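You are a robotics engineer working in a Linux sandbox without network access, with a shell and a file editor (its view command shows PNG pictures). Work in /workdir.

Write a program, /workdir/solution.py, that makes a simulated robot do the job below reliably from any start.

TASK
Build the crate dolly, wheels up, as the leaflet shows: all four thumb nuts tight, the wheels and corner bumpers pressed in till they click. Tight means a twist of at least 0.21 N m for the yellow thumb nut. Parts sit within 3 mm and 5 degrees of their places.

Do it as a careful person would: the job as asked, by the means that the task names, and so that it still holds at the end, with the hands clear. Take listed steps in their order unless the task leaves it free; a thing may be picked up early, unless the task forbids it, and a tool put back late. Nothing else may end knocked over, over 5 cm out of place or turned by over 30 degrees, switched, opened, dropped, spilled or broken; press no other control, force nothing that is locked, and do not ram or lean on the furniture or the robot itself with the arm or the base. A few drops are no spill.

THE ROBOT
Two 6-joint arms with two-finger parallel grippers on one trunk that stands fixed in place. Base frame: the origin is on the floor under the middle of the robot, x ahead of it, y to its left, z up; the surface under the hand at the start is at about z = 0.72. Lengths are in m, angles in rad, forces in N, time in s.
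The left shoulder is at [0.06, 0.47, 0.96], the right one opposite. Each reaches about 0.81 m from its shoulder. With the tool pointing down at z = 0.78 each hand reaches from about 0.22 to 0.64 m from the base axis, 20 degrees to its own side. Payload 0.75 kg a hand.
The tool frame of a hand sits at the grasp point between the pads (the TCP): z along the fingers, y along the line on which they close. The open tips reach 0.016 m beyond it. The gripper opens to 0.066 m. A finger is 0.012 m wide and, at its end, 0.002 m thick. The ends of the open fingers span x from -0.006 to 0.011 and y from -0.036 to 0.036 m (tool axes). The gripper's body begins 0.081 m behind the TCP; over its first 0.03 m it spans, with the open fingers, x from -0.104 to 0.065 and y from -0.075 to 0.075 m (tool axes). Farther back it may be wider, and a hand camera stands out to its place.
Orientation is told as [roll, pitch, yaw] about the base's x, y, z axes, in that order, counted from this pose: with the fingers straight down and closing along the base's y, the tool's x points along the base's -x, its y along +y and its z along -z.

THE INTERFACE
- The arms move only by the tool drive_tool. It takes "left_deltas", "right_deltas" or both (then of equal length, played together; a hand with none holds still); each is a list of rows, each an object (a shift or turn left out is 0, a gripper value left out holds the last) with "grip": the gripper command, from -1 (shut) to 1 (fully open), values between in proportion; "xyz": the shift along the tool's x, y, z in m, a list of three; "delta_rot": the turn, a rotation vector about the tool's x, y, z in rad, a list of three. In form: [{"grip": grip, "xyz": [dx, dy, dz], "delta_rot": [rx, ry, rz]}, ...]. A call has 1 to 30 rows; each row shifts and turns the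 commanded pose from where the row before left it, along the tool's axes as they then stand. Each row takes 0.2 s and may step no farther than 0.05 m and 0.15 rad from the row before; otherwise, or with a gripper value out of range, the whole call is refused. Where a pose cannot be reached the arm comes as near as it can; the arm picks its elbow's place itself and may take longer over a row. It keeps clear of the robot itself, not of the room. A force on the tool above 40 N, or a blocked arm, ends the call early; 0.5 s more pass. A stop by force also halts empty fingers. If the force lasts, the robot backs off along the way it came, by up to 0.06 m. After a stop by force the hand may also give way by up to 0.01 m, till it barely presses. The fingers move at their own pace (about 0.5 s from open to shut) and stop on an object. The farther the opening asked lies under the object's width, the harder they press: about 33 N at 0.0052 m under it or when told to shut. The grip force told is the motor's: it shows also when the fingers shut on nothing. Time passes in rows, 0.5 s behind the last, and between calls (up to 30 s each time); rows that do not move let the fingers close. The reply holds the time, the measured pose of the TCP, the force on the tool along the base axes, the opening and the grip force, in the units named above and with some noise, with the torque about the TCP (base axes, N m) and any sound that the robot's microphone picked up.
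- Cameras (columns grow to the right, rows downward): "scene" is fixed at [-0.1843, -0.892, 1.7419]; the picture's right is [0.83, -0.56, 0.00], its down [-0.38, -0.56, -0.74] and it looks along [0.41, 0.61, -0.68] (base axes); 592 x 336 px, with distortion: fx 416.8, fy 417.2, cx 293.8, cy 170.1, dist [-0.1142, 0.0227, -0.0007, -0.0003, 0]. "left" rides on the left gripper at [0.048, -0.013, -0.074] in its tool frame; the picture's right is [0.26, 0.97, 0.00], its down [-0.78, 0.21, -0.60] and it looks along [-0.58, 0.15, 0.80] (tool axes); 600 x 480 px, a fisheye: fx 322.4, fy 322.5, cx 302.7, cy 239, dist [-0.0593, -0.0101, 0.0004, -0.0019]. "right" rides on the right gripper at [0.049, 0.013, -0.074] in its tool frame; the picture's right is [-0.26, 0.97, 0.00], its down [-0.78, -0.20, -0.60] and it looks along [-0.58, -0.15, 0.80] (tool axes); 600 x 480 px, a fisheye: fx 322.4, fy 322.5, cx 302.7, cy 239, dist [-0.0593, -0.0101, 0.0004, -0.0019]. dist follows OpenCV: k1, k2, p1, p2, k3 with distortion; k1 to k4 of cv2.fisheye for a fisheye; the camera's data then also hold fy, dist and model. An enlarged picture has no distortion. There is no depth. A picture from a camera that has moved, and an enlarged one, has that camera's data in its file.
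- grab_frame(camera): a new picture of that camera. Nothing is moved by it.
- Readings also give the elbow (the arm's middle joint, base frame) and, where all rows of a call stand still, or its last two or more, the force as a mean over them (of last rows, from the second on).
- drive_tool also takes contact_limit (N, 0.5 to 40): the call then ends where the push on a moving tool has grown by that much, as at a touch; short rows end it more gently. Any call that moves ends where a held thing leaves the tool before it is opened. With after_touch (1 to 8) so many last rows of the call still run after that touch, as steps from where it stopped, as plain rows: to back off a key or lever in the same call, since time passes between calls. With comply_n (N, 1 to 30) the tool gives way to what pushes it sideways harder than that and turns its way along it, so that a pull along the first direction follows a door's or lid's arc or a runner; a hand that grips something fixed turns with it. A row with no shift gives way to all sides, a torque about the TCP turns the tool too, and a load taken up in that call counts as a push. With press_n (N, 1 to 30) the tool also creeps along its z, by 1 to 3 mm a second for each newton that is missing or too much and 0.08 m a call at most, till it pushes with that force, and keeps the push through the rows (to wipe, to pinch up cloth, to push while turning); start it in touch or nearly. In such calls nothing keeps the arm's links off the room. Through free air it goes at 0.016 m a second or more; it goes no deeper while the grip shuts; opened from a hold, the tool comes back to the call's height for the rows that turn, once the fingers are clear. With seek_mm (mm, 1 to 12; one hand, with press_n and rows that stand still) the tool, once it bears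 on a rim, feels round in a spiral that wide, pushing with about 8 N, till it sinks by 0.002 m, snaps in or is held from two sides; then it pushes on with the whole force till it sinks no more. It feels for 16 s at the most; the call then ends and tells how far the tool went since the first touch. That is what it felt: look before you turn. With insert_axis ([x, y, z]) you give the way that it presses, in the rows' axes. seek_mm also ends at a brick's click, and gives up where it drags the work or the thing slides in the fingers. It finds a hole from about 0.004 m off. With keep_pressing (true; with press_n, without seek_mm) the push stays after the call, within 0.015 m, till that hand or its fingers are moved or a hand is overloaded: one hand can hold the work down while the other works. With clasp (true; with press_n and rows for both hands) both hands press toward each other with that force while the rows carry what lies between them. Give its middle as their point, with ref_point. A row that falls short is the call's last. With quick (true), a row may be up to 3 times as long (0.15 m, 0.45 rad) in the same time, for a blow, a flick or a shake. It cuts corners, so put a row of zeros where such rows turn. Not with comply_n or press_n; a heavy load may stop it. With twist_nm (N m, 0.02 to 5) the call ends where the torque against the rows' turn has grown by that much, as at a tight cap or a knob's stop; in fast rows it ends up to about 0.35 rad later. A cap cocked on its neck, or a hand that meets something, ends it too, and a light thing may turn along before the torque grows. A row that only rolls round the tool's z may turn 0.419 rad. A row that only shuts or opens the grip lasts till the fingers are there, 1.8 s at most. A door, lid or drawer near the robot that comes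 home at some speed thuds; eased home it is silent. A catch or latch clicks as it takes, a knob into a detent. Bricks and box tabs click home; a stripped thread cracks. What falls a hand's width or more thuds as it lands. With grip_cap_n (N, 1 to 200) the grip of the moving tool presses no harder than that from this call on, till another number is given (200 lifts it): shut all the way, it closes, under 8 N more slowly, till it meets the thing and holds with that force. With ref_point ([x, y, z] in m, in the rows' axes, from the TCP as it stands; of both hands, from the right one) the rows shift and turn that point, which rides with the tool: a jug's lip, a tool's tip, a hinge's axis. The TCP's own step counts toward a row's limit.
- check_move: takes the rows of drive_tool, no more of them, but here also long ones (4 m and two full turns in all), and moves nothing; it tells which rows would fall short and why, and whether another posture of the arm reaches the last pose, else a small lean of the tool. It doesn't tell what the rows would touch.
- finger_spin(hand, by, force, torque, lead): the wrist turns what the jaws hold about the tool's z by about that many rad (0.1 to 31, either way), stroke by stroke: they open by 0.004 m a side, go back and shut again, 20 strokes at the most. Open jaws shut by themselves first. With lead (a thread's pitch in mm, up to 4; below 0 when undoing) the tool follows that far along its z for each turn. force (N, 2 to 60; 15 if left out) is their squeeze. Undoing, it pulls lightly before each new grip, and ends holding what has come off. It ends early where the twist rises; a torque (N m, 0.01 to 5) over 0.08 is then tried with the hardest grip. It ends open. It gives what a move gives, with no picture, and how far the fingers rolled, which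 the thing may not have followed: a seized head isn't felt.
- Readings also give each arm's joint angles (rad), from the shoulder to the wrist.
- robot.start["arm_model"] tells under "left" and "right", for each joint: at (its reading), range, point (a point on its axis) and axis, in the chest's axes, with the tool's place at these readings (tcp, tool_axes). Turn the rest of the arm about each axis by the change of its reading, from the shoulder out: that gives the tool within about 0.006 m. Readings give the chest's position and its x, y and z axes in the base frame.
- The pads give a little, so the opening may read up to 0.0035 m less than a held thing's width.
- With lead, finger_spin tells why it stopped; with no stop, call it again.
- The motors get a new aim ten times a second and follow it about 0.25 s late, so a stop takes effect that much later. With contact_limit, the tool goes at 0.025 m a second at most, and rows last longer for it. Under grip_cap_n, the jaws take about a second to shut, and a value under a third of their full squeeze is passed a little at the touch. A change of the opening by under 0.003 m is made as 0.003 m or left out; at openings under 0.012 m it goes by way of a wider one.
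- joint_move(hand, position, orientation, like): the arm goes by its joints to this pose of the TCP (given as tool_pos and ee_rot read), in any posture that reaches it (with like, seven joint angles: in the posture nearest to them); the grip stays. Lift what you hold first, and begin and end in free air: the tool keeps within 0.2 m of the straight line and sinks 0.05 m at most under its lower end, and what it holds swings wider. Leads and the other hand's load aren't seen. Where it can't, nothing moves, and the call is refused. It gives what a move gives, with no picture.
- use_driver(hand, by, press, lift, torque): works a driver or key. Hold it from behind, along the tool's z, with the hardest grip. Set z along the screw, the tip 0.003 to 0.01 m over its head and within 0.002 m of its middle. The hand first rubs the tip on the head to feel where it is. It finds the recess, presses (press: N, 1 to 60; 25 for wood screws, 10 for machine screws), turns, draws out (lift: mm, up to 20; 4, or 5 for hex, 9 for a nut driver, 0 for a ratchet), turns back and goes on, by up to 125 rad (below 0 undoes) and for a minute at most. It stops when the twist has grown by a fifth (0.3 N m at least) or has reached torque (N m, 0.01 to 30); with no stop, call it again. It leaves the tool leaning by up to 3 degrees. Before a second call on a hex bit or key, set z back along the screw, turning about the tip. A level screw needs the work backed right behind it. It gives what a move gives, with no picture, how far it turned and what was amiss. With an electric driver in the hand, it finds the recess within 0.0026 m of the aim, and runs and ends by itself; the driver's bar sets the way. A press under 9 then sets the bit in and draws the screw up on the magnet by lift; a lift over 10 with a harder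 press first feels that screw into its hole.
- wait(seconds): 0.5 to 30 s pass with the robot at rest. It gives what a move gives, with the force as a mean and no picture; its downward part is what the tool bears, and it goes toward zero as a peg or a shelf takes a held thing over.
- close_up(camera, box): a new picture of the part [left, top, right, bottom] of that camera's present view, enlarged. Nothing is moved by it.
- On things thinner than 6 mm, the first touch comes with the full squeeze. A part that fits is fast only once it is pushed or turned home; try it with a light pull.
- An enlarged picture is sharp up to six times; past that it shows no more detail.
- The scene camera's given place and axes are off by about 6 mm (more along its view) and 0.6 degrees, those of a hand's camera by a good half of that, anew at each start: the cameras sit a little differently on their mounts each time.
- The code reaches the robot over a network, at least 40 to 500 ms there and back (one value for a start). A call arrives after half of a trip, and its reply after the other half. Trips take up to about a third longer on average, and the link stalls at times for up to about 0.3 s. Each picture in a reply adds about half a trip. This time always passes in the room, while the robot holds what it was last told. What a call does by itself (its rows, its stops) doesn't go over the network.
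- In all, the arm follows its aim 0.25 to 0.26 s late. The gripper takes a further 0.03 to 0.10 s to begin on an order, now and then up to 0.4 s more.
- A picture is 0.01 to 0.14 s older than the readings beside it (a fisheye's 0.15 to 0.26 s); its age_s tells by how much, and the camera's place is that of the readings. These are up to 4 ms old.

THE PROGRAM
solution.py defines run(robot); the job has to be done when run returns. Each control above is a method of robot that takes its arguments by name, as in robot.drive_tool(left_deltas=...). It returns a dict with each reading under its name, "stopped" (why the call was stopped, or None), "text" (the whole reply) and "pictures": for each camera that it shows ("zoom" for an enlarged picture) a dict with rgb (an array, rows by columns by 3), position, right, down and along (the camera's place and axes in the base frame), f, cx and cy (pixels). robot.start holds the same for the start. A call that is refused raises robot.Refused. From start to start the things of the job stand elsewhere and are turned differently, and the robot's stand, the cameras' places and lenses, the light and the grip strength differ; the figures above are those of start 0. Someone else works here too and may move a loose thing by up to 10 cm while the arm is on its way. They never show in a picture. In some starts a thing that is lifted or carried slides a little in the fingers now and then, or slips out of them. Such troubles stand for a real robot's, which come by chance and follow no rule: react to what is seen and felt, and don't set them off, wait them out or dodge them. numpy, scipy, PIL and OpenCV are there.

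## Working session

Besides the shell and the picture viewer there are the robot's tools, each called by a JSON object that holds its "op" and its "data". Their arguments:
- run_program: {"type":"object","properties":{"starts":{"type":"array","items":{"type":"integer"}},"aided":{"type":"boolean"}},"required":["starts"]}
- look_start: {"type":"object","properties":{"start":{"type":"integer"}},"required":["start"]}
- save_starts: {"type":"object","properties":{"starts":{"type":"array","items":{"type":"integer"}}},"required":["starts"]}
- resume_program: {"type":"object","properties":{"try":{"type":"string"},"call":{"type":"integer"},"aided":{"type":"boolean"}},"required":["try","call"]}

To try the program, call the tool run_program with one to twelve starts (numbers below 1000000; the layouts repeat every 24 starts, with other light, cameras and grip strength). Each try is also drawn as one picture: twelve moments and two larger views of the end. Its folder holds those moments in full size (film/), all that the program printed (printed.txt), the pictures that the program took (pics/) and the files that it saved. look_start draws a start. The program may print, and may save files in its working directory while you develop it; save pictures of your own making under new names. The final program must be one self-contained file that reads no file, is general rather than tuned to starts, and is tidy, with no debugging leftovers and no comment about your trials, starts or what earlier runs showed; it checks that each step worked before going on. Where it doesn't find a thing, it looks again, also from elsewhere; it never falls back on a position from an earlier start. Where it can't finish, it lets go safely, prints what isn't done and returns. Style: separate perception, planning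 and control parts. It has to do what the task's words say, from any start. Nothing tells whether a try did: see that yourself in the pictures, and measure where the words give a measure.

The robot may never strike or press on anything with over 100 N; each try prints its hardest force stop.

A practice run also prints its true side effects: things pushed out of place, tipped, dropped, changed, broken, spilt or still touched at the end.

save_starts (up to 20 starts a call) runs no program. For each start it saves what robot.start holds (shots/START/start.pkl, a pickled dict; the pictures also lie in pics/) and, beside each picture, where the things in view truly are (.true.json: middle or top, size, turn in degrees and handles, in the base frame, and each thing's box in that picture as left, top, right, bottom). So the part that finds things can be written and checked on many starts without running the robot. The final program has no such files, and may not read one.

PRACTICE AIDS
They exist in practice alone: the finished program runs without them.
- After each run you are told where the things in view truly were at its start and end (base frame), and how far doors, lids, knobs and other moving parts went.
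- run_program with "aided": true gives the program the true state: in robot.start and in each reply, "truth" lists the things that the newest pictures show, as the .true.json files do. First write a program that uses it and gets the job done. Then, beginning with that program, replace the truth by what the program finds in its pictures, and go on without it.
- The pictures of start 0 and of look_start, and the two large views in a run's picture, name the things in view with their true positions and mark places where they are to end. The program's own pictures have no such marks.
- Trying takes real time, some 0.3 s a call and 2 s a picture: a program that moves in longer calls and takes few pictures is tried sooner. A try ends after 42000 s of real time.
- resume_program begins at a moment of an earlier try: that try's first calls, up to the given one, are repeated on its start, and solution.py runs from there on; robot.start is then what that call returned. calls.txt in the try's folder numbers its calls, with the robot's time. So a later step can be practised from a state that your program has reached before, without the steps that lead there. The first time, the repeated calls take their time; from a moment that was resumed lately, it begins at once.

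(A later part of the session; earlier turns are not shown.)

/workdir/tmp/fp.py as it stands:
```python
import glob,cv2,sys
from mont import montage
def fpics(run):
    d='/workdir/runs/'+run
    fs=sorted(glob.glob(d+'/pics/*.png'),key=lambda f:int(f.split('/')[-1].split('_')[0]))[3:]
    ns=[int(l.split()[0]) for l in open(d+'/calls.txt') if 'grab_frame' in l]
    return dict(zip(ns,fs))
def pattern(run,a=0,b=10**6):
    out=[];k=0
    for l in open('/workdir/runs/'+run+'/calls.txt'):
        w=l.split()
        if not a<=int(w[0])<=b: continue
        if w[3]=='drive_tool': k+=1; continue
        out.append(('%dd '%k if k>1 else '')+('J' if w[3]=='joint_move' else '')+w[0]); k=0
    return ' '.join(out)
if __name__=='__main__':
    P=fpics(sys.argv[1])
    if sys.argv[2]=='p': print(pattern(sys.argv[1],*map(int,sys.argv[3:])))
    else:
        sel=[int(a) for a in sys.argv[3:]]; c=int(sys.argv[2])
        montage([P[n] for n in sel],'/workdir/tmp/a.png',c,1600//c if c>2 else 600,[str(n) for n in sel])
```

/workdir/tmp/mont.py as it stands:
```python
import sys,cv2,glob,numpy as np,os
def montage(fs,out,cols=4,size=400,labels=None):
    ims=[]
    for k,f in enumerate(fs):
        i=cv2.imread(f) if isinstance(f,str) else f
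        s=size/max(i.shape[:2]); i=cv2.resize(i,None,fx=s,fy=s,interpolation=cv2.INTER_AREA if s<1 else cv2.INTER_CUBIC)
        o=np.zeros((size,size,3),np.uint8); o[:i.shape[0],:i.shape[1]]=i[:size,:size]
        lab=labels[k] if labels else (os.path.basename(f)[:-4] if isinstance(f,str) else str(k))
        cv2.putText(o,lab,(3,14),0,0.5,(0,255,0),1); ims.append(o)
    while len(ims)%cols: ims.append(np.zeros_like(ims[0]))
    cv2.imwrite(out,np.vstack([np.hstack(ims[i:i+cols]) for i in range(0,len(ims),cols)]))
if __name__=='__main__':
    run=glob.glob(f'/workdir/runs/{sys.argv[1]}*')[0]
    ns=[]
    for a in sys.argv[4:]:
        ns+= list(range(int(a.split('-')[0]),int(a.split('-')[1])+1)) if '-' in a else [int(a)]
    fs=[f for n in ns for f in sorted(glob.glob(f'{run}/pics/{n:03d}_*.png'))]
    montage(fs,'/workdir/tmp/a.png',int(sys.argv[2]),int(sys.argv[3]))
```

```bash
cd /workdir; cat src/p8_plan.py
```

```text
from p7_room import *
from p5_hand import *
from collections import Counter, namedtuple
# ======================================================================
# Planning: poses and ways for the hands
# ======================================================================

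HOVER = 45 * MM
LONGEST = 0.597
MOST_ROLL = {"brace": 0.65, "nut": 0.4}


def strain(chain, tools, slack=0.0):
    """How awkward each pose is for the arm; endless where the arm cannot take it."""
    q, stretch = chain.solve(tools), chain.stretch(tools)
    lean = np.arccos(np.clip(-tools[..., 2, 2], -1, 1))
    cost = ((lean / (30 * DEG)) ** 2 + 0.5 * q[..., 3] ** 2 + 1.5 * ramp(stretch, 0.575, LONGEST)
            + ramp(stretch, 0.26, 0.18) + ramp(np.abs(q[..., 5]), 2.2, 2.9)
            + ramp(q[..., 4], 0.6, 0.3) + ramp(q[..., 4], 1.9, 2.1))
    hovering = np.linalg.norm(chain.wrist(tools) + HOVER * EZ, axis=-1)
    possible = (chain.allows(q, 0.06 - 12 * slack) & (np.maximum(stretch, hovering - 3 * MM) < LONGEST + slack)
                & (np.abs(q[..., 3]) < 1.7 + 25 * slack) & (lean < 66 * DEG + 25 * slack))
    return np.where(possible, cost, np.inf)


def pose_costs(hand, kind, tools, fingers, relief, slack=0.0):
    """The cost of coming straight down to each of these poses; the slack eases the limits.

    Beside a leaning brace the lower finger may touch down.
    """
    roll = np.abs(tools[..., 2, 1])
    touch = 4.5 * MM * ramp(roll, 0.1, 0.45) * (kind == "brace")
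    costs = np.where(roll < MOST_ROLL.get(kind, 0.25) + 20 * slack, strain(hand.chain, tools, slack), np.inf)
    left = np.isfinite(costs)
    gaps = relief.gaps(tools[left], BODY_POINTS[hand.side], Relief.WIDE)
    costs[left] += np.where(gaps < 9 * MM - 1.5 * slack, np.inf, 2 * ramp(gaps, 22 * MM, 9 * MM))
    left = np.isfinite(costs)
    costs[left] += relief.crowding(tools[left], fingers, 0.5 * MM - slack - touch[left])
    return costs


def grip_costs(hand, kind, frame, relief, grips=None, slack=0.0, turns=SYMMETRIES):
    """For a part at this pose: the cost of each grip (rows) in each turn about the part (columns)."""
    grips = grips or GRIPS[kind]
    tools = frame @ turns[kind] @ np.array([grip.tool for grip in grips])[:, None]
    costs = np.empty(tools.shape[:2])
    for width in {grip.width for grip in grips}:
        rows = [k for k, grip in enumerate(grips) if grip.width == width]
        costs[rows] = pose_costs(hand, kind, tools[rows], grips[rows[0]].fingers, relief, slack)
    return costs + [[grip.cost] for grip in grips]


def place_costs(hand, kind, world, place, relief, grips=None, slack=0.0):
    """The grip costs at a seat or a spot; over a corner of the deck the camera sees most if it looks inwards."""
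    costs = grip_costs(hand, kind, world.carrier_frame(place.carrier) @ place.local, relief, grips, slack)
    if kind == "bumper" and isinstance(place, Seat):
        costs += 0.8 * (1 + SYMMETRIES[kind][:, :2, 0] @ unit(np.sign(place.local[:2, 3])))
    return costs


def within_reach(chain, tool):
    """The pose, drawn towards the shoulder if it is too far out."""
    return shifted(tool, -unit(chain.wrist(tool)) * max(0, chain.stretch(tool) - LONGEST - 3 * MM))


def hand_points(hand):
    """In the tool's axes: points on the hand and on what it holds."""
    load = [carry(hand.load.local, PART_POINTS[hand.load.kind])] if hand.load else []
    return np.vstack([finger_points(hand.width), BODY_POINTS[hand.side], *load])


def route(hand, start, goal, relief):
    """Poses that take the hand and its load from start to goal, no higher than they must be; or None."""
    chain = hand.chain
    first, last = chain.solve(start), chain.solve(goal)
    count = math.ceil(max(np.abs(last - first).max() / 0.11, np.linalg.norm(goal[:3, 3] - start[:3, 3]) / 0.03, 1))
    shares = np.linspace(0, 1, count + 1)
    points, margin = hand_points(hand), 28 * MM if hand.load and hand.load.kind == "brace" else 14 * MM
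    for bow in (0, 0.06, 0.12, -0.06):
        tools = np.array([chain.forward(first + share * (last - first)) for share in shares])
        tools[:, :3, 3] = np.linspace(start[:3, 3], goal[:3, 3], count + 1)
        tools[:, 0, 3] -= bow * np.sin(math.pi * shares)
        lacks = np.maximum(margin - relief.gaps(tools, points, Relief.WIDE), 0)
        rises = [lacks[max(0, k - 2):k + 3].max() for k in range(count + 1)]
        tools = [within_reach(chain, shifted(tool, rise * EZ)) for tool, rise in zip(tools, rises)]
        tools = [*line(start, tools[0], 0.02)[:-1], *tools, *line(tools[-1], goal, 0.015)]
        q = chain.solve(np.array(tools))
        if max(rises) < 0.16 and chain.allows(q, -0.05).all() and np.abs(np.diff(q, axis=0)).max() < 0.5:
            return tools


def viewpoint(hand, point, distance=0.24, swing=0.0):
    """A pose from which the hand's camera has the point in plain view; or None."""
    away = point - hand.chain.shoulder
    for pitch in range(0, 41, 10):
        tool = tool_pose((0.5 * math.atan2(away[1], away[0]) + swing) / DEG, pitch)
        tool[:3, 3] = point - tool[:3, :3] @ (distance * about_y(-20 * DEG)[:, 2] + hand.mount[:3, 3])
        if hand.chain.stretch(tool) < 0.59 and hand.chain.allows(hand.chain.solve(tool), 0.1):
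            return tool


# ======================================================================
# Planning: where the deck stands while the hands work on it
# ======================================================================

BLOCK_EDGE = BLOCK_X + BLOCK_HALF[0]
HOME = tuple(DECK_HOME[:2, 3])
NEAR_STATION = 12 * MM
PEG_WIDTH, PEG_OPENING = 11.4 * MM, 30 * MM
PEG_FINGERS = finger_points(PEG_OPENING)
STATIONS = [(x * MM, y * MM) for x in (40, 18, -50, -72, -94, -135) for y in range(-55, 56, 11)]


def lifted_deck(station, tilt):
    """On the mat: the deck's pose with its near edge raised."""
    return pose((station[0] + DECK_HALF[0], station[1], 0), about_y(tilt)) @ pose((-DECK_HALF[0], 0, DECK_THICKNESS))


def resting_deck(station):
    """On the mat: the deck lies flat, or with its near part on the braces' blocks, or wholly on them."""
    if station[0] < BLOCK_EDGE:
        return pose((*station, BLOCK_HEIGHT + SLAB))
    rise = (BLOCK_HEIGHT + SLAB - DECK_THICKNESS) * (station[0] - DECK_HALF[0] < BLOCK_EDGE)
    return lifted_deck(station, rise / (station[0] + DECK_HALF[0] - BLOCK_EDGE))


def clearances(points, start, end, extent):
    """How far the deck stays from these points of the mat, at each moment of its way between two stations."""
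    offsets = points[:, None, :2] - np.linspace(start, end, 12)
    return np.maximum(extent[0] - offsets, offsets - extent[1]).max(-1).min(0)


def peg_hold(hand, pitch):
    """On the deck: the tool round the near peg on its side."""
    return tool_pose(0, pitch, (-PEG_X, math.copysign(PEG_Y, hand.chain.shoulder[1]), 2 * MM))


def clear_of_trunk(hand, tool):
    x, _, z = carry(tool, BODY_POINTS[hand.side]).T
    return np.maximum(x - TRUNK_FRONT, z - TRUNK_TOP).min() > 6 * MM


def peg_pitch(hands, decks):
    """A pitch with which these hands can hold their pegs with the deck at these poses; or None."""
    for pitch in (8, 0, -8, -15, -22):
        tools = [(hand, deck @ peg_hold(hand, pitch)) for hand in hands for deck in decks]
        if all(clear_of_trunk(hand, tool) and strain(hand.chain, tool, 2 * MM) < np.inf for hand, tool in tools):
            return pitch


def unease(hands, seat, mat, station):
    """How hard the work on a seat is with the deck at this station."""
    if seat.is_handle:
        return 0.0 if distance(station, HOME) < NEAR_STATION else np.inf
    deck = mat @ resting_deck(station)
    tools = deck @ seat.local @ PLAIN_GRIPS[seat.kind]
    cost = min(strain(hand.chain, tools).min() + 1.5 * (seat.local[1, 3] * hand.chain.shoulder[1] < 0)
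               for hand in hands.values())
    if seat.kind == "nut":
        tools = deck @ seat.local @ SPINNING_POSES
        cost = 0.5 * min(cost, 1.5) + min(strain(hand.chain, tools).min() for hand in hands.values())
    overhang = BLOCK_EDGE - station[0] - seat.local[0, 3]
    if overhang > 0.055:
        return np.inf if seat.kind in ("nut", "wheel") else cost + 0.4
    return 0.7 * cost + 0.3 * (overhang > 0.01) if seat.kind == "wheel" else cost


# ======================================================================
# Planning: the next step of the job
# ======================================================================

Carry = namedtuple("Carry", "cost hand part grip turn seat spot")
Fasten = namedtuple("Fasten", "cost hand seat tool peg_pitch")
Nudge = namedtuple("Nudge", "cost hand part start end")
Shift = namedtuple("Shift", "station pitch")
Spot = namedtuple("Spot", "carrier local plain", defaults=[False])

PRESS_OPENINGS = {"wheel": 22 * MM, "bumper": 0.0}


def spinning_pose(yaw):
    """From the nut's underside: the pads round the nut, and the middle of the wrist on its axis."""
    return tool_pose(yaw, math.asin(TIP_MIDDLE / (Chain.HAND + TIP)) / DEG, (0, 0, 5.5 * MM))


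def pressing_poses(kind):
    """From the part's origin, in the deck's axes: the fingertips' lowest corners on its top."""
    top = BUMPER_HEIGHT if kind == "bumper" else math.sqrt(WHEEL_RADIUS ** 2 - (PRESS_OPENINGS[kind] / 2) ** 2)
    yaws = range(0, 360, 10) if kind == "bumper" else [base + yaw for base in (0, 180) for yaw in range(-30, 31, 10)]
    tools = [(tool_pose(yaw, pitch, (0, 0, top)), pitch) for yaw in yaws for pitch in range(-24, 49, 6)]
    return np.array([shifted(tool, -4.9 * MM * np.sign(pitch) * tool[:3, 0]) for tool, pitch in tools])


def make_spots(kind):
    """Places where a part may be put down for a while; the plain ones lie in a grid on the mat."""
    if kind == "brace":
        return ([Spot("deck", pose(millimetres((-12, y, 4)))) for y in (-90, -65, -40, 0, 40, 65, 90)]
                + [Spot("deck", pose(millimetres((-116, 0, 0))))]
                + [Spot("mat", pose(millimetres((0, y, 0)), about_z(math.pi / 2))) for y in (-385, -245, 245, 385)])
    spots = [Spot("mat", pose((x * MM, y * MM, AXLE_REACH * (kind == "wheel")), about_z(yaw * DEG)), True)
             for x in range(-140, 141, 40) for y in range(-385, 386, 55)
             for yaw in range(0, 360, 45 if kind == "fork" else 360)]
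    if kind == "wheel":
        spots += [Spot("mat", pose((*middle, WHEEL_RADIUS), about_z(math.pi / 2) @ Z_TO_X)) for middle in CHOCKS]
        return spots + [Spot("deck", pose((-14 * MM, y * MM, WHEEL_RADIUS), Z_TO_X)) for y in (-60, -20, 20, 60)]
    if kind == "fork":
        return spots + [Spot("deck", pose(millimetres((-14, y, 4)), about_z(yaw)))
                        for y in (-100, -50, 0, 50, 100) for yaw in (0, math.pi)]
    return spots + [Spot("deck", pose(millimetres((-109, y, 0)))) for y in (-75, -25, 25, 75)]


def side_spots(kind, radius):
    """Places where a round part may stand on its rim, halfway through being turned over."""
    return [Spot("mat", pose((x * MM, y * MM, radius), about_z(yaw * DEG) @ Z_TO_X) @ pose(-MIDDLES[kind]), True)
            for x in (-110, -30, 50) for y in range(-385, 386, 55) for yaw in range(0, 360, 45)]


SPOTS = {kind: make_spots(kind) for kind in KINDS}
SIDE_SPOTS = {"nut": side_spots("nut", 14.7 * MM), "bumper": side_spots("bumper", 18 * MM)}
BLOCK_SPOTS = [Spot("mat", frame) for frame in BRACE_HOMES]
SPINNING_POSES = np.array([spinning_pose(yaw) for yaw in range(0, 360, 30)])
PRESSING_POSES = {kind: pressing_poses(kind) for kind in PRESS_OPENINGS}


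def cheapest(steps):
    return min((step for step in steps if step and step.cost < np.inf), key=lambda step: step.cost, default=None)


class Planner:
    """Chooses each step anew from the state of the world; what has failed before costs more."""

    EXTRA_CARRY, SKEWED, EASY, HOPELESS = 3.5, 4.5, 1.8, 16.0
    MOST_REGRIPS, MOST_NUDGES = 4, 14

    def __init__(self, hands, world):
        self.hands, self.world = hands, world
        self.failures = Counter()
        self.target, self.nudges, self.impasses, self.may_improvise = None, 0, 0, False

    @property
    def slack(self):
        return min(self.impasses, 3) * MM

    def relent(self):
        """With no step in sight: forgive what has failed, and allow grips with less room."""
        self.impasses += 1
        self.may_improvise = self.impasses > 1
        self.failures.clear()
        self.world.absent.clear()
        for part in self.world.loose():
            part.regrips = 0

    def blame(self, step):
        if isinstance(step, Carry):
            row = GRIPS[step.part.kind].index(step.grip)
            self.failures.update([(step.part, row), (step.part, row, step.turn), (step.seat, row)])
        elif isinstance(step, Fasten):
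            self.failures[step.seat, step.hand] += 1
        elif isinstance(step, Shift):
            self.failures[step.station,] += 1
            self.target = None

    @property
    def station(self):
        return tuple((inverse(self.world.mat) @ self.world.deck)[:2, 3])

    def pick_costs(self, hand, part, relief):
        costs = grip_costs(hand, part.kind, self.world.frame(part), relief, slack=self.slack, turns=PICK_TURNS)
        skews = PICK_TURNS[part.kind][len(SYMMETRIES[part.kind]):]
        costs[:, len(SYMMETRIES[part.kind]):] += self.SKEWED + 40 * (1 - skews[:, 2, 2])
        for key, count in self.failures.items():
            if key[0] is part:
                costs[key[1:]] += count
        return costs

    def seat_costs(self, hand, seat, relief):
        """The cost of each grip at this seat; far seats go first, as parts on the near ones would be in the way."""
        costs = place_costs(hand, seat.kind, self.world, seat, relief, slack=self.slack).min(1)
        costs += (seat.local[0, 3] < 0) * (3 if seat.kind == "wheel" else 1)
        return costs + [self.failures[seat, row] for row in range(len(costs))]

    def carry(self, hand, part, picks, puts, seat=None, spot=None):
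        picks = picks[:, :len(SYMMETRIES["brace"])] if seat and seat.kind == "brace" else picks
        totals = picks.min(1) + puts
        best = totals.argmin()
        return Carry(totals[best] + 2 * ramp(part.score, 0.7, 0.4), hand, part, GRIPS[part.kind][best],
                     picks[best].argmin(), seat, spot)

    def free_spots(self, kind, spots, relief, way):
        """Of these spots, those with room for such a part, off this way of the deck."""
        def cost(spot):
            points = carry(spot.local, PART_POINTS[kind])[:, :2]
            if spot.carrier == "deck":
                return max(0, (np.abs(points) - DECK_HALF).max()) / (30 * MM)
            fits = (np.abs(points) < MAT_HALF - 4 * MM).all() and clearances(points, *way, extent).min() > 25 * MM
            return 1.0 * (spot.plain and kind == "wheel") if fits else np.inf

        extent, points = self.extent(), PART_POINTS[kind]
        spots = [spot for spot in spots if cost(spot) < np.inf]
        frames = np.array([self.world.carrier_frame(spot.carrier) @ spot.local for spot in spots]).reshape(-1, 4, 4)
< truncated lines 301-339 >
..., stroke=22 * MM):
        """The best of these pushes with the shut fingers, each given by its cost, its point and its way."""
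        steps, crowded = [], Relief(self.world)
        for cost, point, way in pushes if self.nudges < self.MOST_NUDGES else ():
            tips = point + np.outer(np.linspace(-9 * MM, stroke, math.ceil(stroke / (12 * MM))), unit(way * (1, 1, 0)))
            tools = np.array([[tool_pose(yaw, pitch, end) for end in tips]
                              for yaw in range(0, 360, 20) for pitch in range(0, 41, 10)])
            for hand in self.hands.values():
                costs = 2 * pose_costs(hand, None, tools, finger_points(0), relief).mean(1)
                costs += 5 * (crowded.gaps(tools[:, 0], finger_points(0), Relief.TIGHT) < 0)
                start, *_, end = inverse(self.world.frame(part)) @ tools[costs.argmin()]
                steps.append(Nudge(2 * self.EXTRA_CARRY + cost + costs.min(), hand, part, start, end))
        return cheapest(steps)

    def slide(self, brace, relief):
        """A push on an end of a brace that takes its middle to where the fingers have room."""
        def cost(shift):
            return min(grip_costs(hand, "brace", frame @ pose(shift * EY), relief, turns=PICK_TURNS).min()
                       for hand in self.hands.values())

        frame, steps = self.world.frame(brace), []
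        bodies = [self.world.body("mat"), *self.world.bodies(without=(brace,))]
        for side in (1, -1):
            end = np.array([(x * MM, side * BRACE_HALF[1], 0) for x in (0, -11, 11)])
            for stroke in np.arange(20, 200, 6) * MM:
                ahead = carry(frame, end + (0, side * stroke, BRACE_THICKNESS / 2))
                if any(body.distance(ahead).min() < 0 for body in bodies):
                    break
                if all(cost(side * (stroke + error)) < np.inf for error in (0, -6 * MM, 6 * MM)):
                    pushes = [(20 * stroke + 50 * abs(point[0]), carry(frame, point), side * frame[:3, 1])
                              for point in 2 * MM * EZ - end]
                    steps.append(self.nudge(brace, relief, pushes, stroke))
                    break
        return cheapest(steps)

    def tip_over(self, fork, relief):
        """A push that tips a fork over which lies on its side or on its cheeks."""
        frame = self.world.frame(fork)
        if abs(frame[2, 0]) > 0.7:
            pushes = [((math.copysign(9.3, frame[2, 0]), -32, 3), -frame[:3, 2])]
        else:
            pushes = [((16.3 * side, -10, 7), -side * frame[:3, 0]) for side in (1, -1)]
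        return self.nudge(fork, relief, [(0, carry(frame, millimetres(point)), way) for point, way in pushes])

    def shove(self, part):
        """A push on the top of a part that takes it towards more room on the mat."""
        relief, points = Relief(self.world, [part]), carry(self.world.frame(part), PART_POINTS[part.kind])
        level = points[:, 2].max() - min(0.45 * np.ptp(points[:, 2]), 14 * MM)
        top, pushes = points[points[:, 2] > level], []
        middle = np.r_[top[:, :2].mean(0), level]
        along = unit(self.world.frame(part)[:3, 1] * (1, 1, 0))
        for way in circle(1, 0, 4) @ (along, np.cross(EZ, along), EZ) if part.kind == "brace" else circle(1, 0, 12):
            moved = points + 22 * MM * way
            cost = -relief.gaps(np.eye(4), moved, Relief.ROOMY) / (3 * MM) + 5 * (1 - self.world.over_mat(moved).mean())
            pushes.append((cost, middle + ((top - middle) @ way).min() * way, way))
        return self.nudge(part, relief, pushes)

    def spot_for_load(self, hand):
        """The nearest spot at which the hand can put down what it holds, as it holds it; or None."""
        relief, part = Relief(self.world), hand.load
        grips = [Grip(inverse(part.local), hand.width)]
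        for spots, slack in ((SPOTS, 0.0), (SIDE_SPOTS, 0.0), (SPOTS, 3.5 * MM)):
            spots = self.free_spots(part.kind, spots.get(part.kind, ()), relief, (self.station,) * 2)
            step = cheapest(Carry(grip_costs(hand, part.kind, frame, relief, grips, slack).min() + crowding
                                  + 5 * distance(frame[:3, 3], hand.tool[:3, 3]), hand, part, grips[0], 0, None, spot)
                            for spot, frame, crowding in spots)
            if step:
                return step

    def put_away(self, part, way):
        def onward(costs):
            return 0.5 * min(cost.min() for cost in costs.values()) if part.kind != "brace" else 0

        return self.put_down(part, Relief(self.world, [part]), onward, way)

    def robbery(self, part, seat):
        """The cost of taking a part across the deck from a side that needs it."""
        side = np.sign(part.local[1, 3])
        needed = sum(other.kind == part.kind and not other.part and other.local[1, 3] * side > 0
                     for other in self.world.seats)
        spare = sum(other.local[1, 3] * side > 0 for other in self.world.loose(part.kind)) - needed
        return 1.5 * self.EXTRA_CARRY * (part.carrier == "mat" and seat.local[1, 3] * side < 0 and spare < 1)

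    def bring(self, parts, seats):
        """The best carry of one of these parts towards one of these seats: straight there, or by way of a new grip."""
        options = []
        for part in parts:
            relief = Relief(self.world, [part])
            puts = {hand: {seat: self.seat_costs(hand, seat, relief) for seat in seats} for hand in self.hands.values()}
            steps = []
            for hand in self.hands.values():
                picks = self.pick_costs(hand, part, relief)
                steps += [self.carry(hand, part, picks, costs + self.robbery(part, seat), seat)
                          for seat, costs in puts[hand].items()]
            onward = {hand: np.min([costs + self.robbery(part, seat) for seat, costs in puts[hand].items()], axis=0)
                      for hand in puts}
            options.append((part, relief, onward, cheapest(steps)))
        direct = cheapest(option[3] for option in options)
        if direct and direct.cost < 2 * self.EXTRA_CARRY:
            return direct
        return cheapest([direct] + [self.put_down(
            part, relief, lambda costs: self.EXTRA_CARRY + min((costs[h] + puts[h]).min() for h in puts),
            (self.station,) * 2) for part, relief, puts, _ in options if part.regrips < self.MOST_REGRIPS])

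    def spin(self, hand, seat):
        """Turning a nut, best with the other hand on a peg that is far enough from it."""
        costs = strain(hand.chain, self.world.deck @ seat.local @ SPINNING_POSES)
        apart = seat.local[1, 3] * hand.chain.shoulder[1] > 0
        pitch = peg_pitch([hand.other], [self.world.deck]) if apart and self.failures[seat, hand] < 2 else None
        return Fasten(costs.min() + (pitch is None) + self.failures[seat, hand], hand, seat, None, pitch)

    def press(self, hand, seat):
        """Pressing a part home, best so that the push does not load the weak joint of the forearm."""
        poses, fingers = PRESSING_POSES[seat.kind], finger_points(PRESS_OPENINGS[seat.kind])
        tools = self.world.deck @ pose(seat.local[:3, 3]) @ poses
        costs = pose_costs(hand, seat.kind, tools, fingers, Relief(self.world, [seat.part]))
        for k in np.flatnonzero(np.isfinite(costs)):
            costs[k] += (hand.chain.jacobian(hand.chain.solve(tools[k]))[2, 3] / 0.015) ** 2
        return Fasten(costs.min() + self.failures[seat, hand], hand, seat, poses[costs.argmin()], None)

    def fasten(self, seat):
        return cheapest((self.spin if seat.kind == "nut" else self.press)(hand, seat) for hand in self.hands.values())

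    def blocks(self, part, seat):
        """Whether a loose part lies on a seat or close to it."""
        points = carry(self.world.deck @ seat.local, PART_POINTS[seat.kind])
        return part.carrier == "deck" and self.world.body(part).distance(points).min() < 4 * MM

    def work(self, seats):
        """The best step on these seats with the deck where it is; what lies in their way goes first."""
        empty = [seat for seat in seats if not seat.part]
        for part in self.world.loose():
            if any(self.blocks(part, seat) for seat in seats) and part.regrips < self.MOST_REGRIPS:
                step = empty and part.kind == empty[0].kind and self.bring([part], empty)
                step = step or self.put_away(part, (self.station,) * 2)
                if step and step.cost < self.HOPELESS:
                    return step
        step = cheapest(self.fasten(seat) for seat in seats if seat.part)
        return step or (self.bring(self.world.loose(empty[0].kind), empty) if empty else None)

    def extent(self):
        """The corners of the deck with the loose parts that ride on it."""
        points = np.vstack([-DECK_HALF, DECK_HALF, *(carry(part.local, PART_POINTS[part.kind])[:, :2]
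                                                     for part in self.world.loose() if part.carrier == "deck")])
        return points.min(0), points.max(0)

    def in_the_way(self, station):
        """The parts that cover a near peg, that the deck would come too close to, or would take out of reach."""
        def hinders(part):
            if part.tumbled and self.world.body(part).distance(fingers).min() < 2 * MM:
                return True
            if part.carrier == "deck":
                return self.reaches(part, self.station) and not self.reaches(part, station)
            gaps = clearances(carry(part.local, PART_POINTS[part.kind]), self.station, station, extent)
            return gaps.min() < min(14 * MM, gaps[0] - 1 * MM)

        extent = self.extent()
        fingers = np.vstack([carry(self.world.deck @ peg_hold(hand, 0), PEG_FINGERS) for hand in self.hands.values()])
        return [part for part in self.world.loose() if hinders(part)]

    def shifting_pitch(self, station):
        return peg_pitch(self.hands.values(), (self.world.deck, self.world.mat @ resting_deck(station)))

    def worth(self, station, stages):
        """How much of the job can be done in its order at this station, less what it takes to get there."""
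        worth = -2.0 * len(self.in_the_way(station)) - 6 * np.abs(np.subtract(station, HOME)).sum()
        for seats in stages:
            costs = np.array([unease(self.hands, seat, self.world.mat, station) for seat in seats])
            worth += np.maximum(3 - costs, 0).sum()
            if costs.max() > self.EASY:
                break
        return worth

    def shift(self, station, parts):
        """The next step that takes the deck to this station, with these parts in its way; fallen ones go first."""
        self.target = station
        if not parts:
            return Shift(station, self.shifting_pitch(station))
        if all(part.regrips < self.MOST_REGRIPS for part in parts):
            steps = {part: self.put_away(part, (self.station, station)) for part in parts}
            return cheapest(step for part, step in steps.items() if part.tumbled) or cheapest(steps.values())

    def reaches(self, part, station):
        """Whether a hand can get at a part that rides on the deck, with the deck at this station."""
        frame = self.world.mat @ resting_deck(station) @ part.local
        tools = frame @ SYMMETRIES[part.kind][:, None] @ np.array([grip.tool for grip in GRIPS[part.kind]])
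        return any(np.isfinite(strain(hand.chain, tools)[np.abs(tools[..., 2, 1]) < 0.25]).any()
                   for hand in self.hands.values())

    def can_shift(self, station):
        return distance(station, self.station) > NEAR_STATION and self.shifting_pitch(station) is not None

    def move_deck(self, stages, helps):
        """The next step that takes the deck to the best of the stations that help; or None."""
        stations = [station for station in STATIONS
                    if self.failures[station,] < 2 and helps(station) and self.can_shift(station)]
        stuck = {part for part in self.world.loose() if part.regrips >= self.MOST_REGRIPS}
        for station in sorted(stations, key=lambda station: -self.worth(station, stages)):
            parts = self.in_the_way(station)
            step = stuck.isdisjoint(parts) and self.shift(station, parts)
            if step:
                return step
            stuck.update(parts if stuck.isdisjoint(parts) else ())
        self.target = None

    def is_stuck(self, part):
        relief = Relief(self.world, [part])
        return all(self.pick_costs(hand, part, relief).min() == np.inf for hand in self.hands.values())

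    def make_room(self, part):
        """A step that takes a close neighbour away from this part; or None."""
        points = carry(self.world.frame(part), PART_POINTS[part.kind])
        return cheapest(self.put_away(other, (self.station,) * 2) for other in self.world.loose()
                        if other is not part and self.world.body(other).distance(points).min() < 25 * MM)

    def improvise(self, stages):
        """Once for each impasse, and each time in another way: change something, so that a step may open up."""
        def serves(station):
            return any(unease(self.hands, seat, self.world.mat, station) < self.EASY for seat in stages[0])

        if not self.may_improvise:
            return None
        self.may_improvise = False
        needed, stuck = self.world.loose(stages[0][0].kind), list(filter(self.is_stuck, self.world.loose()))
        parts = [part for part in needed if part in stuck] or stuck or needed
        remedies = [lambda: cheapest(map(self.make_room, parts)), lambda: cheapest(map(self.shove, parts)),
                    lambda: self.move_deck(stages, serves)]
        return next(filter(None, (remedies[(self.impasses + 1 + k) % 3]() for k in range(3))), None)

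    def next_step(self, stages):
        """The next step towards the open seats, given stage by stage; or None if there is none."""
        def eases_work(station):
            return any(unease(self.hands, seat, self.world.mat, station) < min(self.EASY - 0.2, cost - 0.4)
                       for seat, cost in costs.items())

        def fetches_part(station):
            return any(self.reaches(part, station) and not self.reaches(part, self.station)
                       for part in self.world.loose(stages[0][0].kind) if part.carrier == "deck")

        step = self.target and self.can_shift(self.target) and self.shift(self.target, self.in_the_way(self.target))
        if step:
            return step
        self.target = None
        costs = {seat: unease(self.hands, seat, self.world.mat, self.station) for seat in stages[0]}
        return (self.work([seat for seat in stages[0] if costs[seat] < self.EASY])
                or self.move_deck(stages, eases_work)
                or self.work([seat for seat in stages[0] if costs[seat] < np.inf])
                or self.move_deck(stages, fetches_part)
                or self.improvise(stages))
```

```bash
cd /workdir/tmp; sed -n 298,342p ../src/p8_plan.py; python3 fp.py 043_start186 4 22 24 26 50 53 55 64 77 80 84 93 99
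```

```text
        extent, points = self.extent(), PART_POINTS[kind]
        spots = [spot for spot in spots if cost(spot) < np.inf]
        frames = np.array([self.world.carrier_frame(spot.carrier) @ spot.local for spot in spots]).reshape(-1, 4, 4)
        costs = relief.crowding(frames, points, (-3 if kind == "wheel" else -0.7) * MM) + [*map(cost, spots)]
        costs += 4 * (relief.gaps(frames, points, Relief.WIDE) < -5 * MM) * [spot.carrier == "mat" for spot in spots]
        return [(spot, frame, cost) for spot, frame, cost in zip(spots, frames, costs) if cost < np.inf]

    def put_down(self, part, relief, onward, way):
        """The best carry to a free spot, counting what comes after; or else a step that makes the part lie better."""
        if part.kind == "fork" and part.local[2, 2] < 0.5:
            return self.tip_over(part, relief)
        step = self.carry_to_spot(part, SPOTS[part.kind], 48 if part.kind == "fork" else 12, relief, onward, way)
        if part.kind == "brace" and not step:
            return self.slide(part, relief) if self.is_stuck(part) else self.put_back(part, relief)
        return step or self.carry_to_spot(part, SIDE_SPOTS.get(part.kind, ()), 64, relief, onward, way)

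    def put_back(self, brace, relief):
        """A carry of a fallen brace back to the blocks; or None."""
        if brace.tumbled and all(distance(spot.local[:3, 3], brace.local[:3, 3]) > 10 * MM for spot in BLOCK_SPOTS):
            return self.carry_to_spot(brace, BLOCK_SPOTS, 0, relief, lambda _: self.EXTRA_CARRY, (self.station,) * 2)

    def carry_to_spot(self, part, spots, count, relief, onward, way):
        spots, steps, known = self.free_spots(part.kind, spots, relief, way), [], {}
        for hand in self.hands.values():
            picks = self.pick_costs(hand, part, relief)
            for k in self.promising(hand, spots, count) if picks.min() < np.inf else ():
                spot, frame, crowding = spots[k]
                if k not in known:
                    known[k] = {h: grip_costs(h, part.kind, frame, relief).min(1) for h in self.hands.values()}
                steps.append(self.carry(hand, part, picks, known[k][hand] + crowding + onward(known[k]), spot=spot))
        return cheapest(steps)

    def promising(self, hand, spots, count):
        """The special spots, and of the plain ones some in easy reach of this hand and some between the hands."""
        places = np.array([frame[:2, 3] for _, frame, _ in spots]).reshape(-1, 2)
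        crowding = 0.1 * np.array([cost for _, _, cost in spots])
        reaches = {h: np.linalg.norm(places - h.chain.shoulder[:2], axis=1) for h in self.hands.values()}
        return {*(k for k, (spot, _, _) in enumerate(spots) if not spot.plain),
                *np.argsort(np.abs(reaches[hand] - 0.42) + crowding)[:count],
                *np.argsort(np.max(list(reaches.values()), axis=0) + crowding)[:count // 2]}

    def nudge(self, part, relief, pushes, stroke=22 * MM):
        """The best of these pushes with the shut fingers, each given by its cost, its point and its way."""
        steps, crowded = [], Relief(self.world)
        for cost, point, way in pushes if self.nudges < self.MOST_NUDGES else ():
```

View /workdir/tmp/a.png

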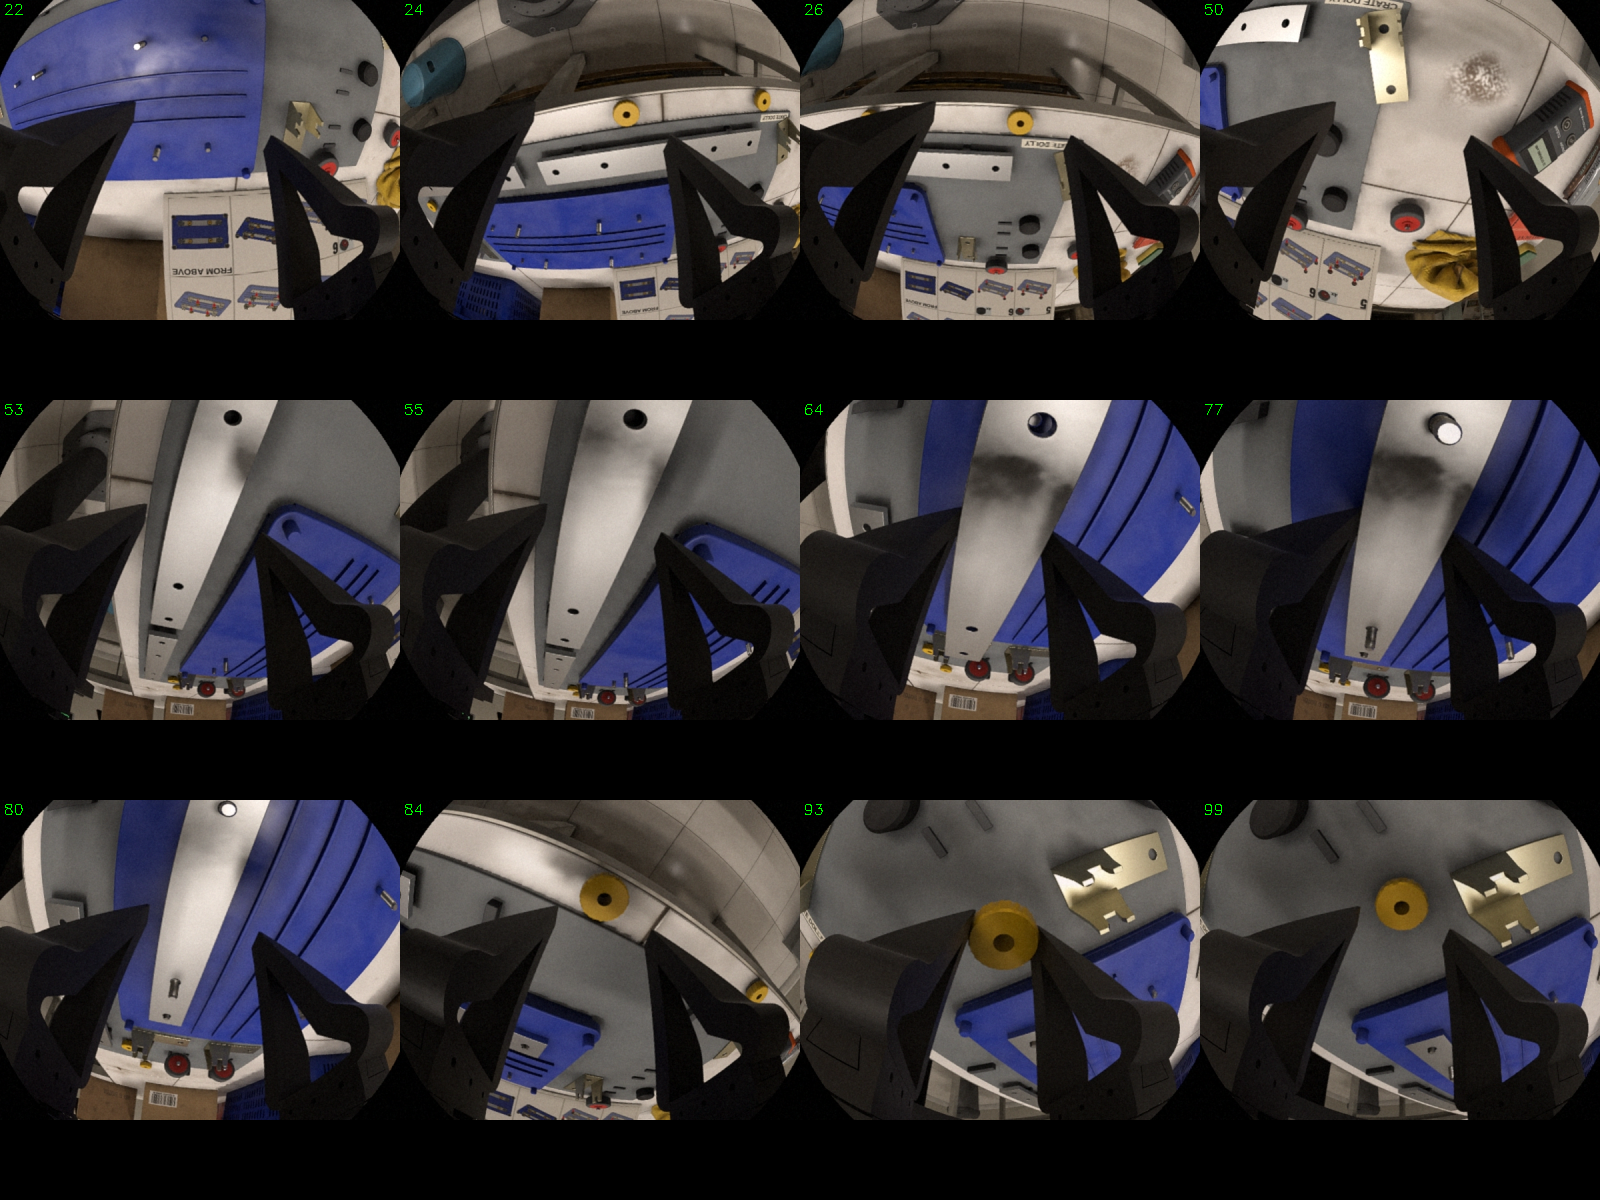

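```bash
cd /workdir/tmp; python3 fp.py 043_start186 5 249 253 256 260 268 274 278 281 285 296 306 310 313 316 324 328 334 342 345 348 357 368 379 392 404; cp a.png a1.png;  python3 fp.py 043_start186 5 415 438 460 482 496 509 515 523 539 544 552 565 570 572 574 607 610 615 619 626 681 685 715 755 791
```

```text
(no output)
```

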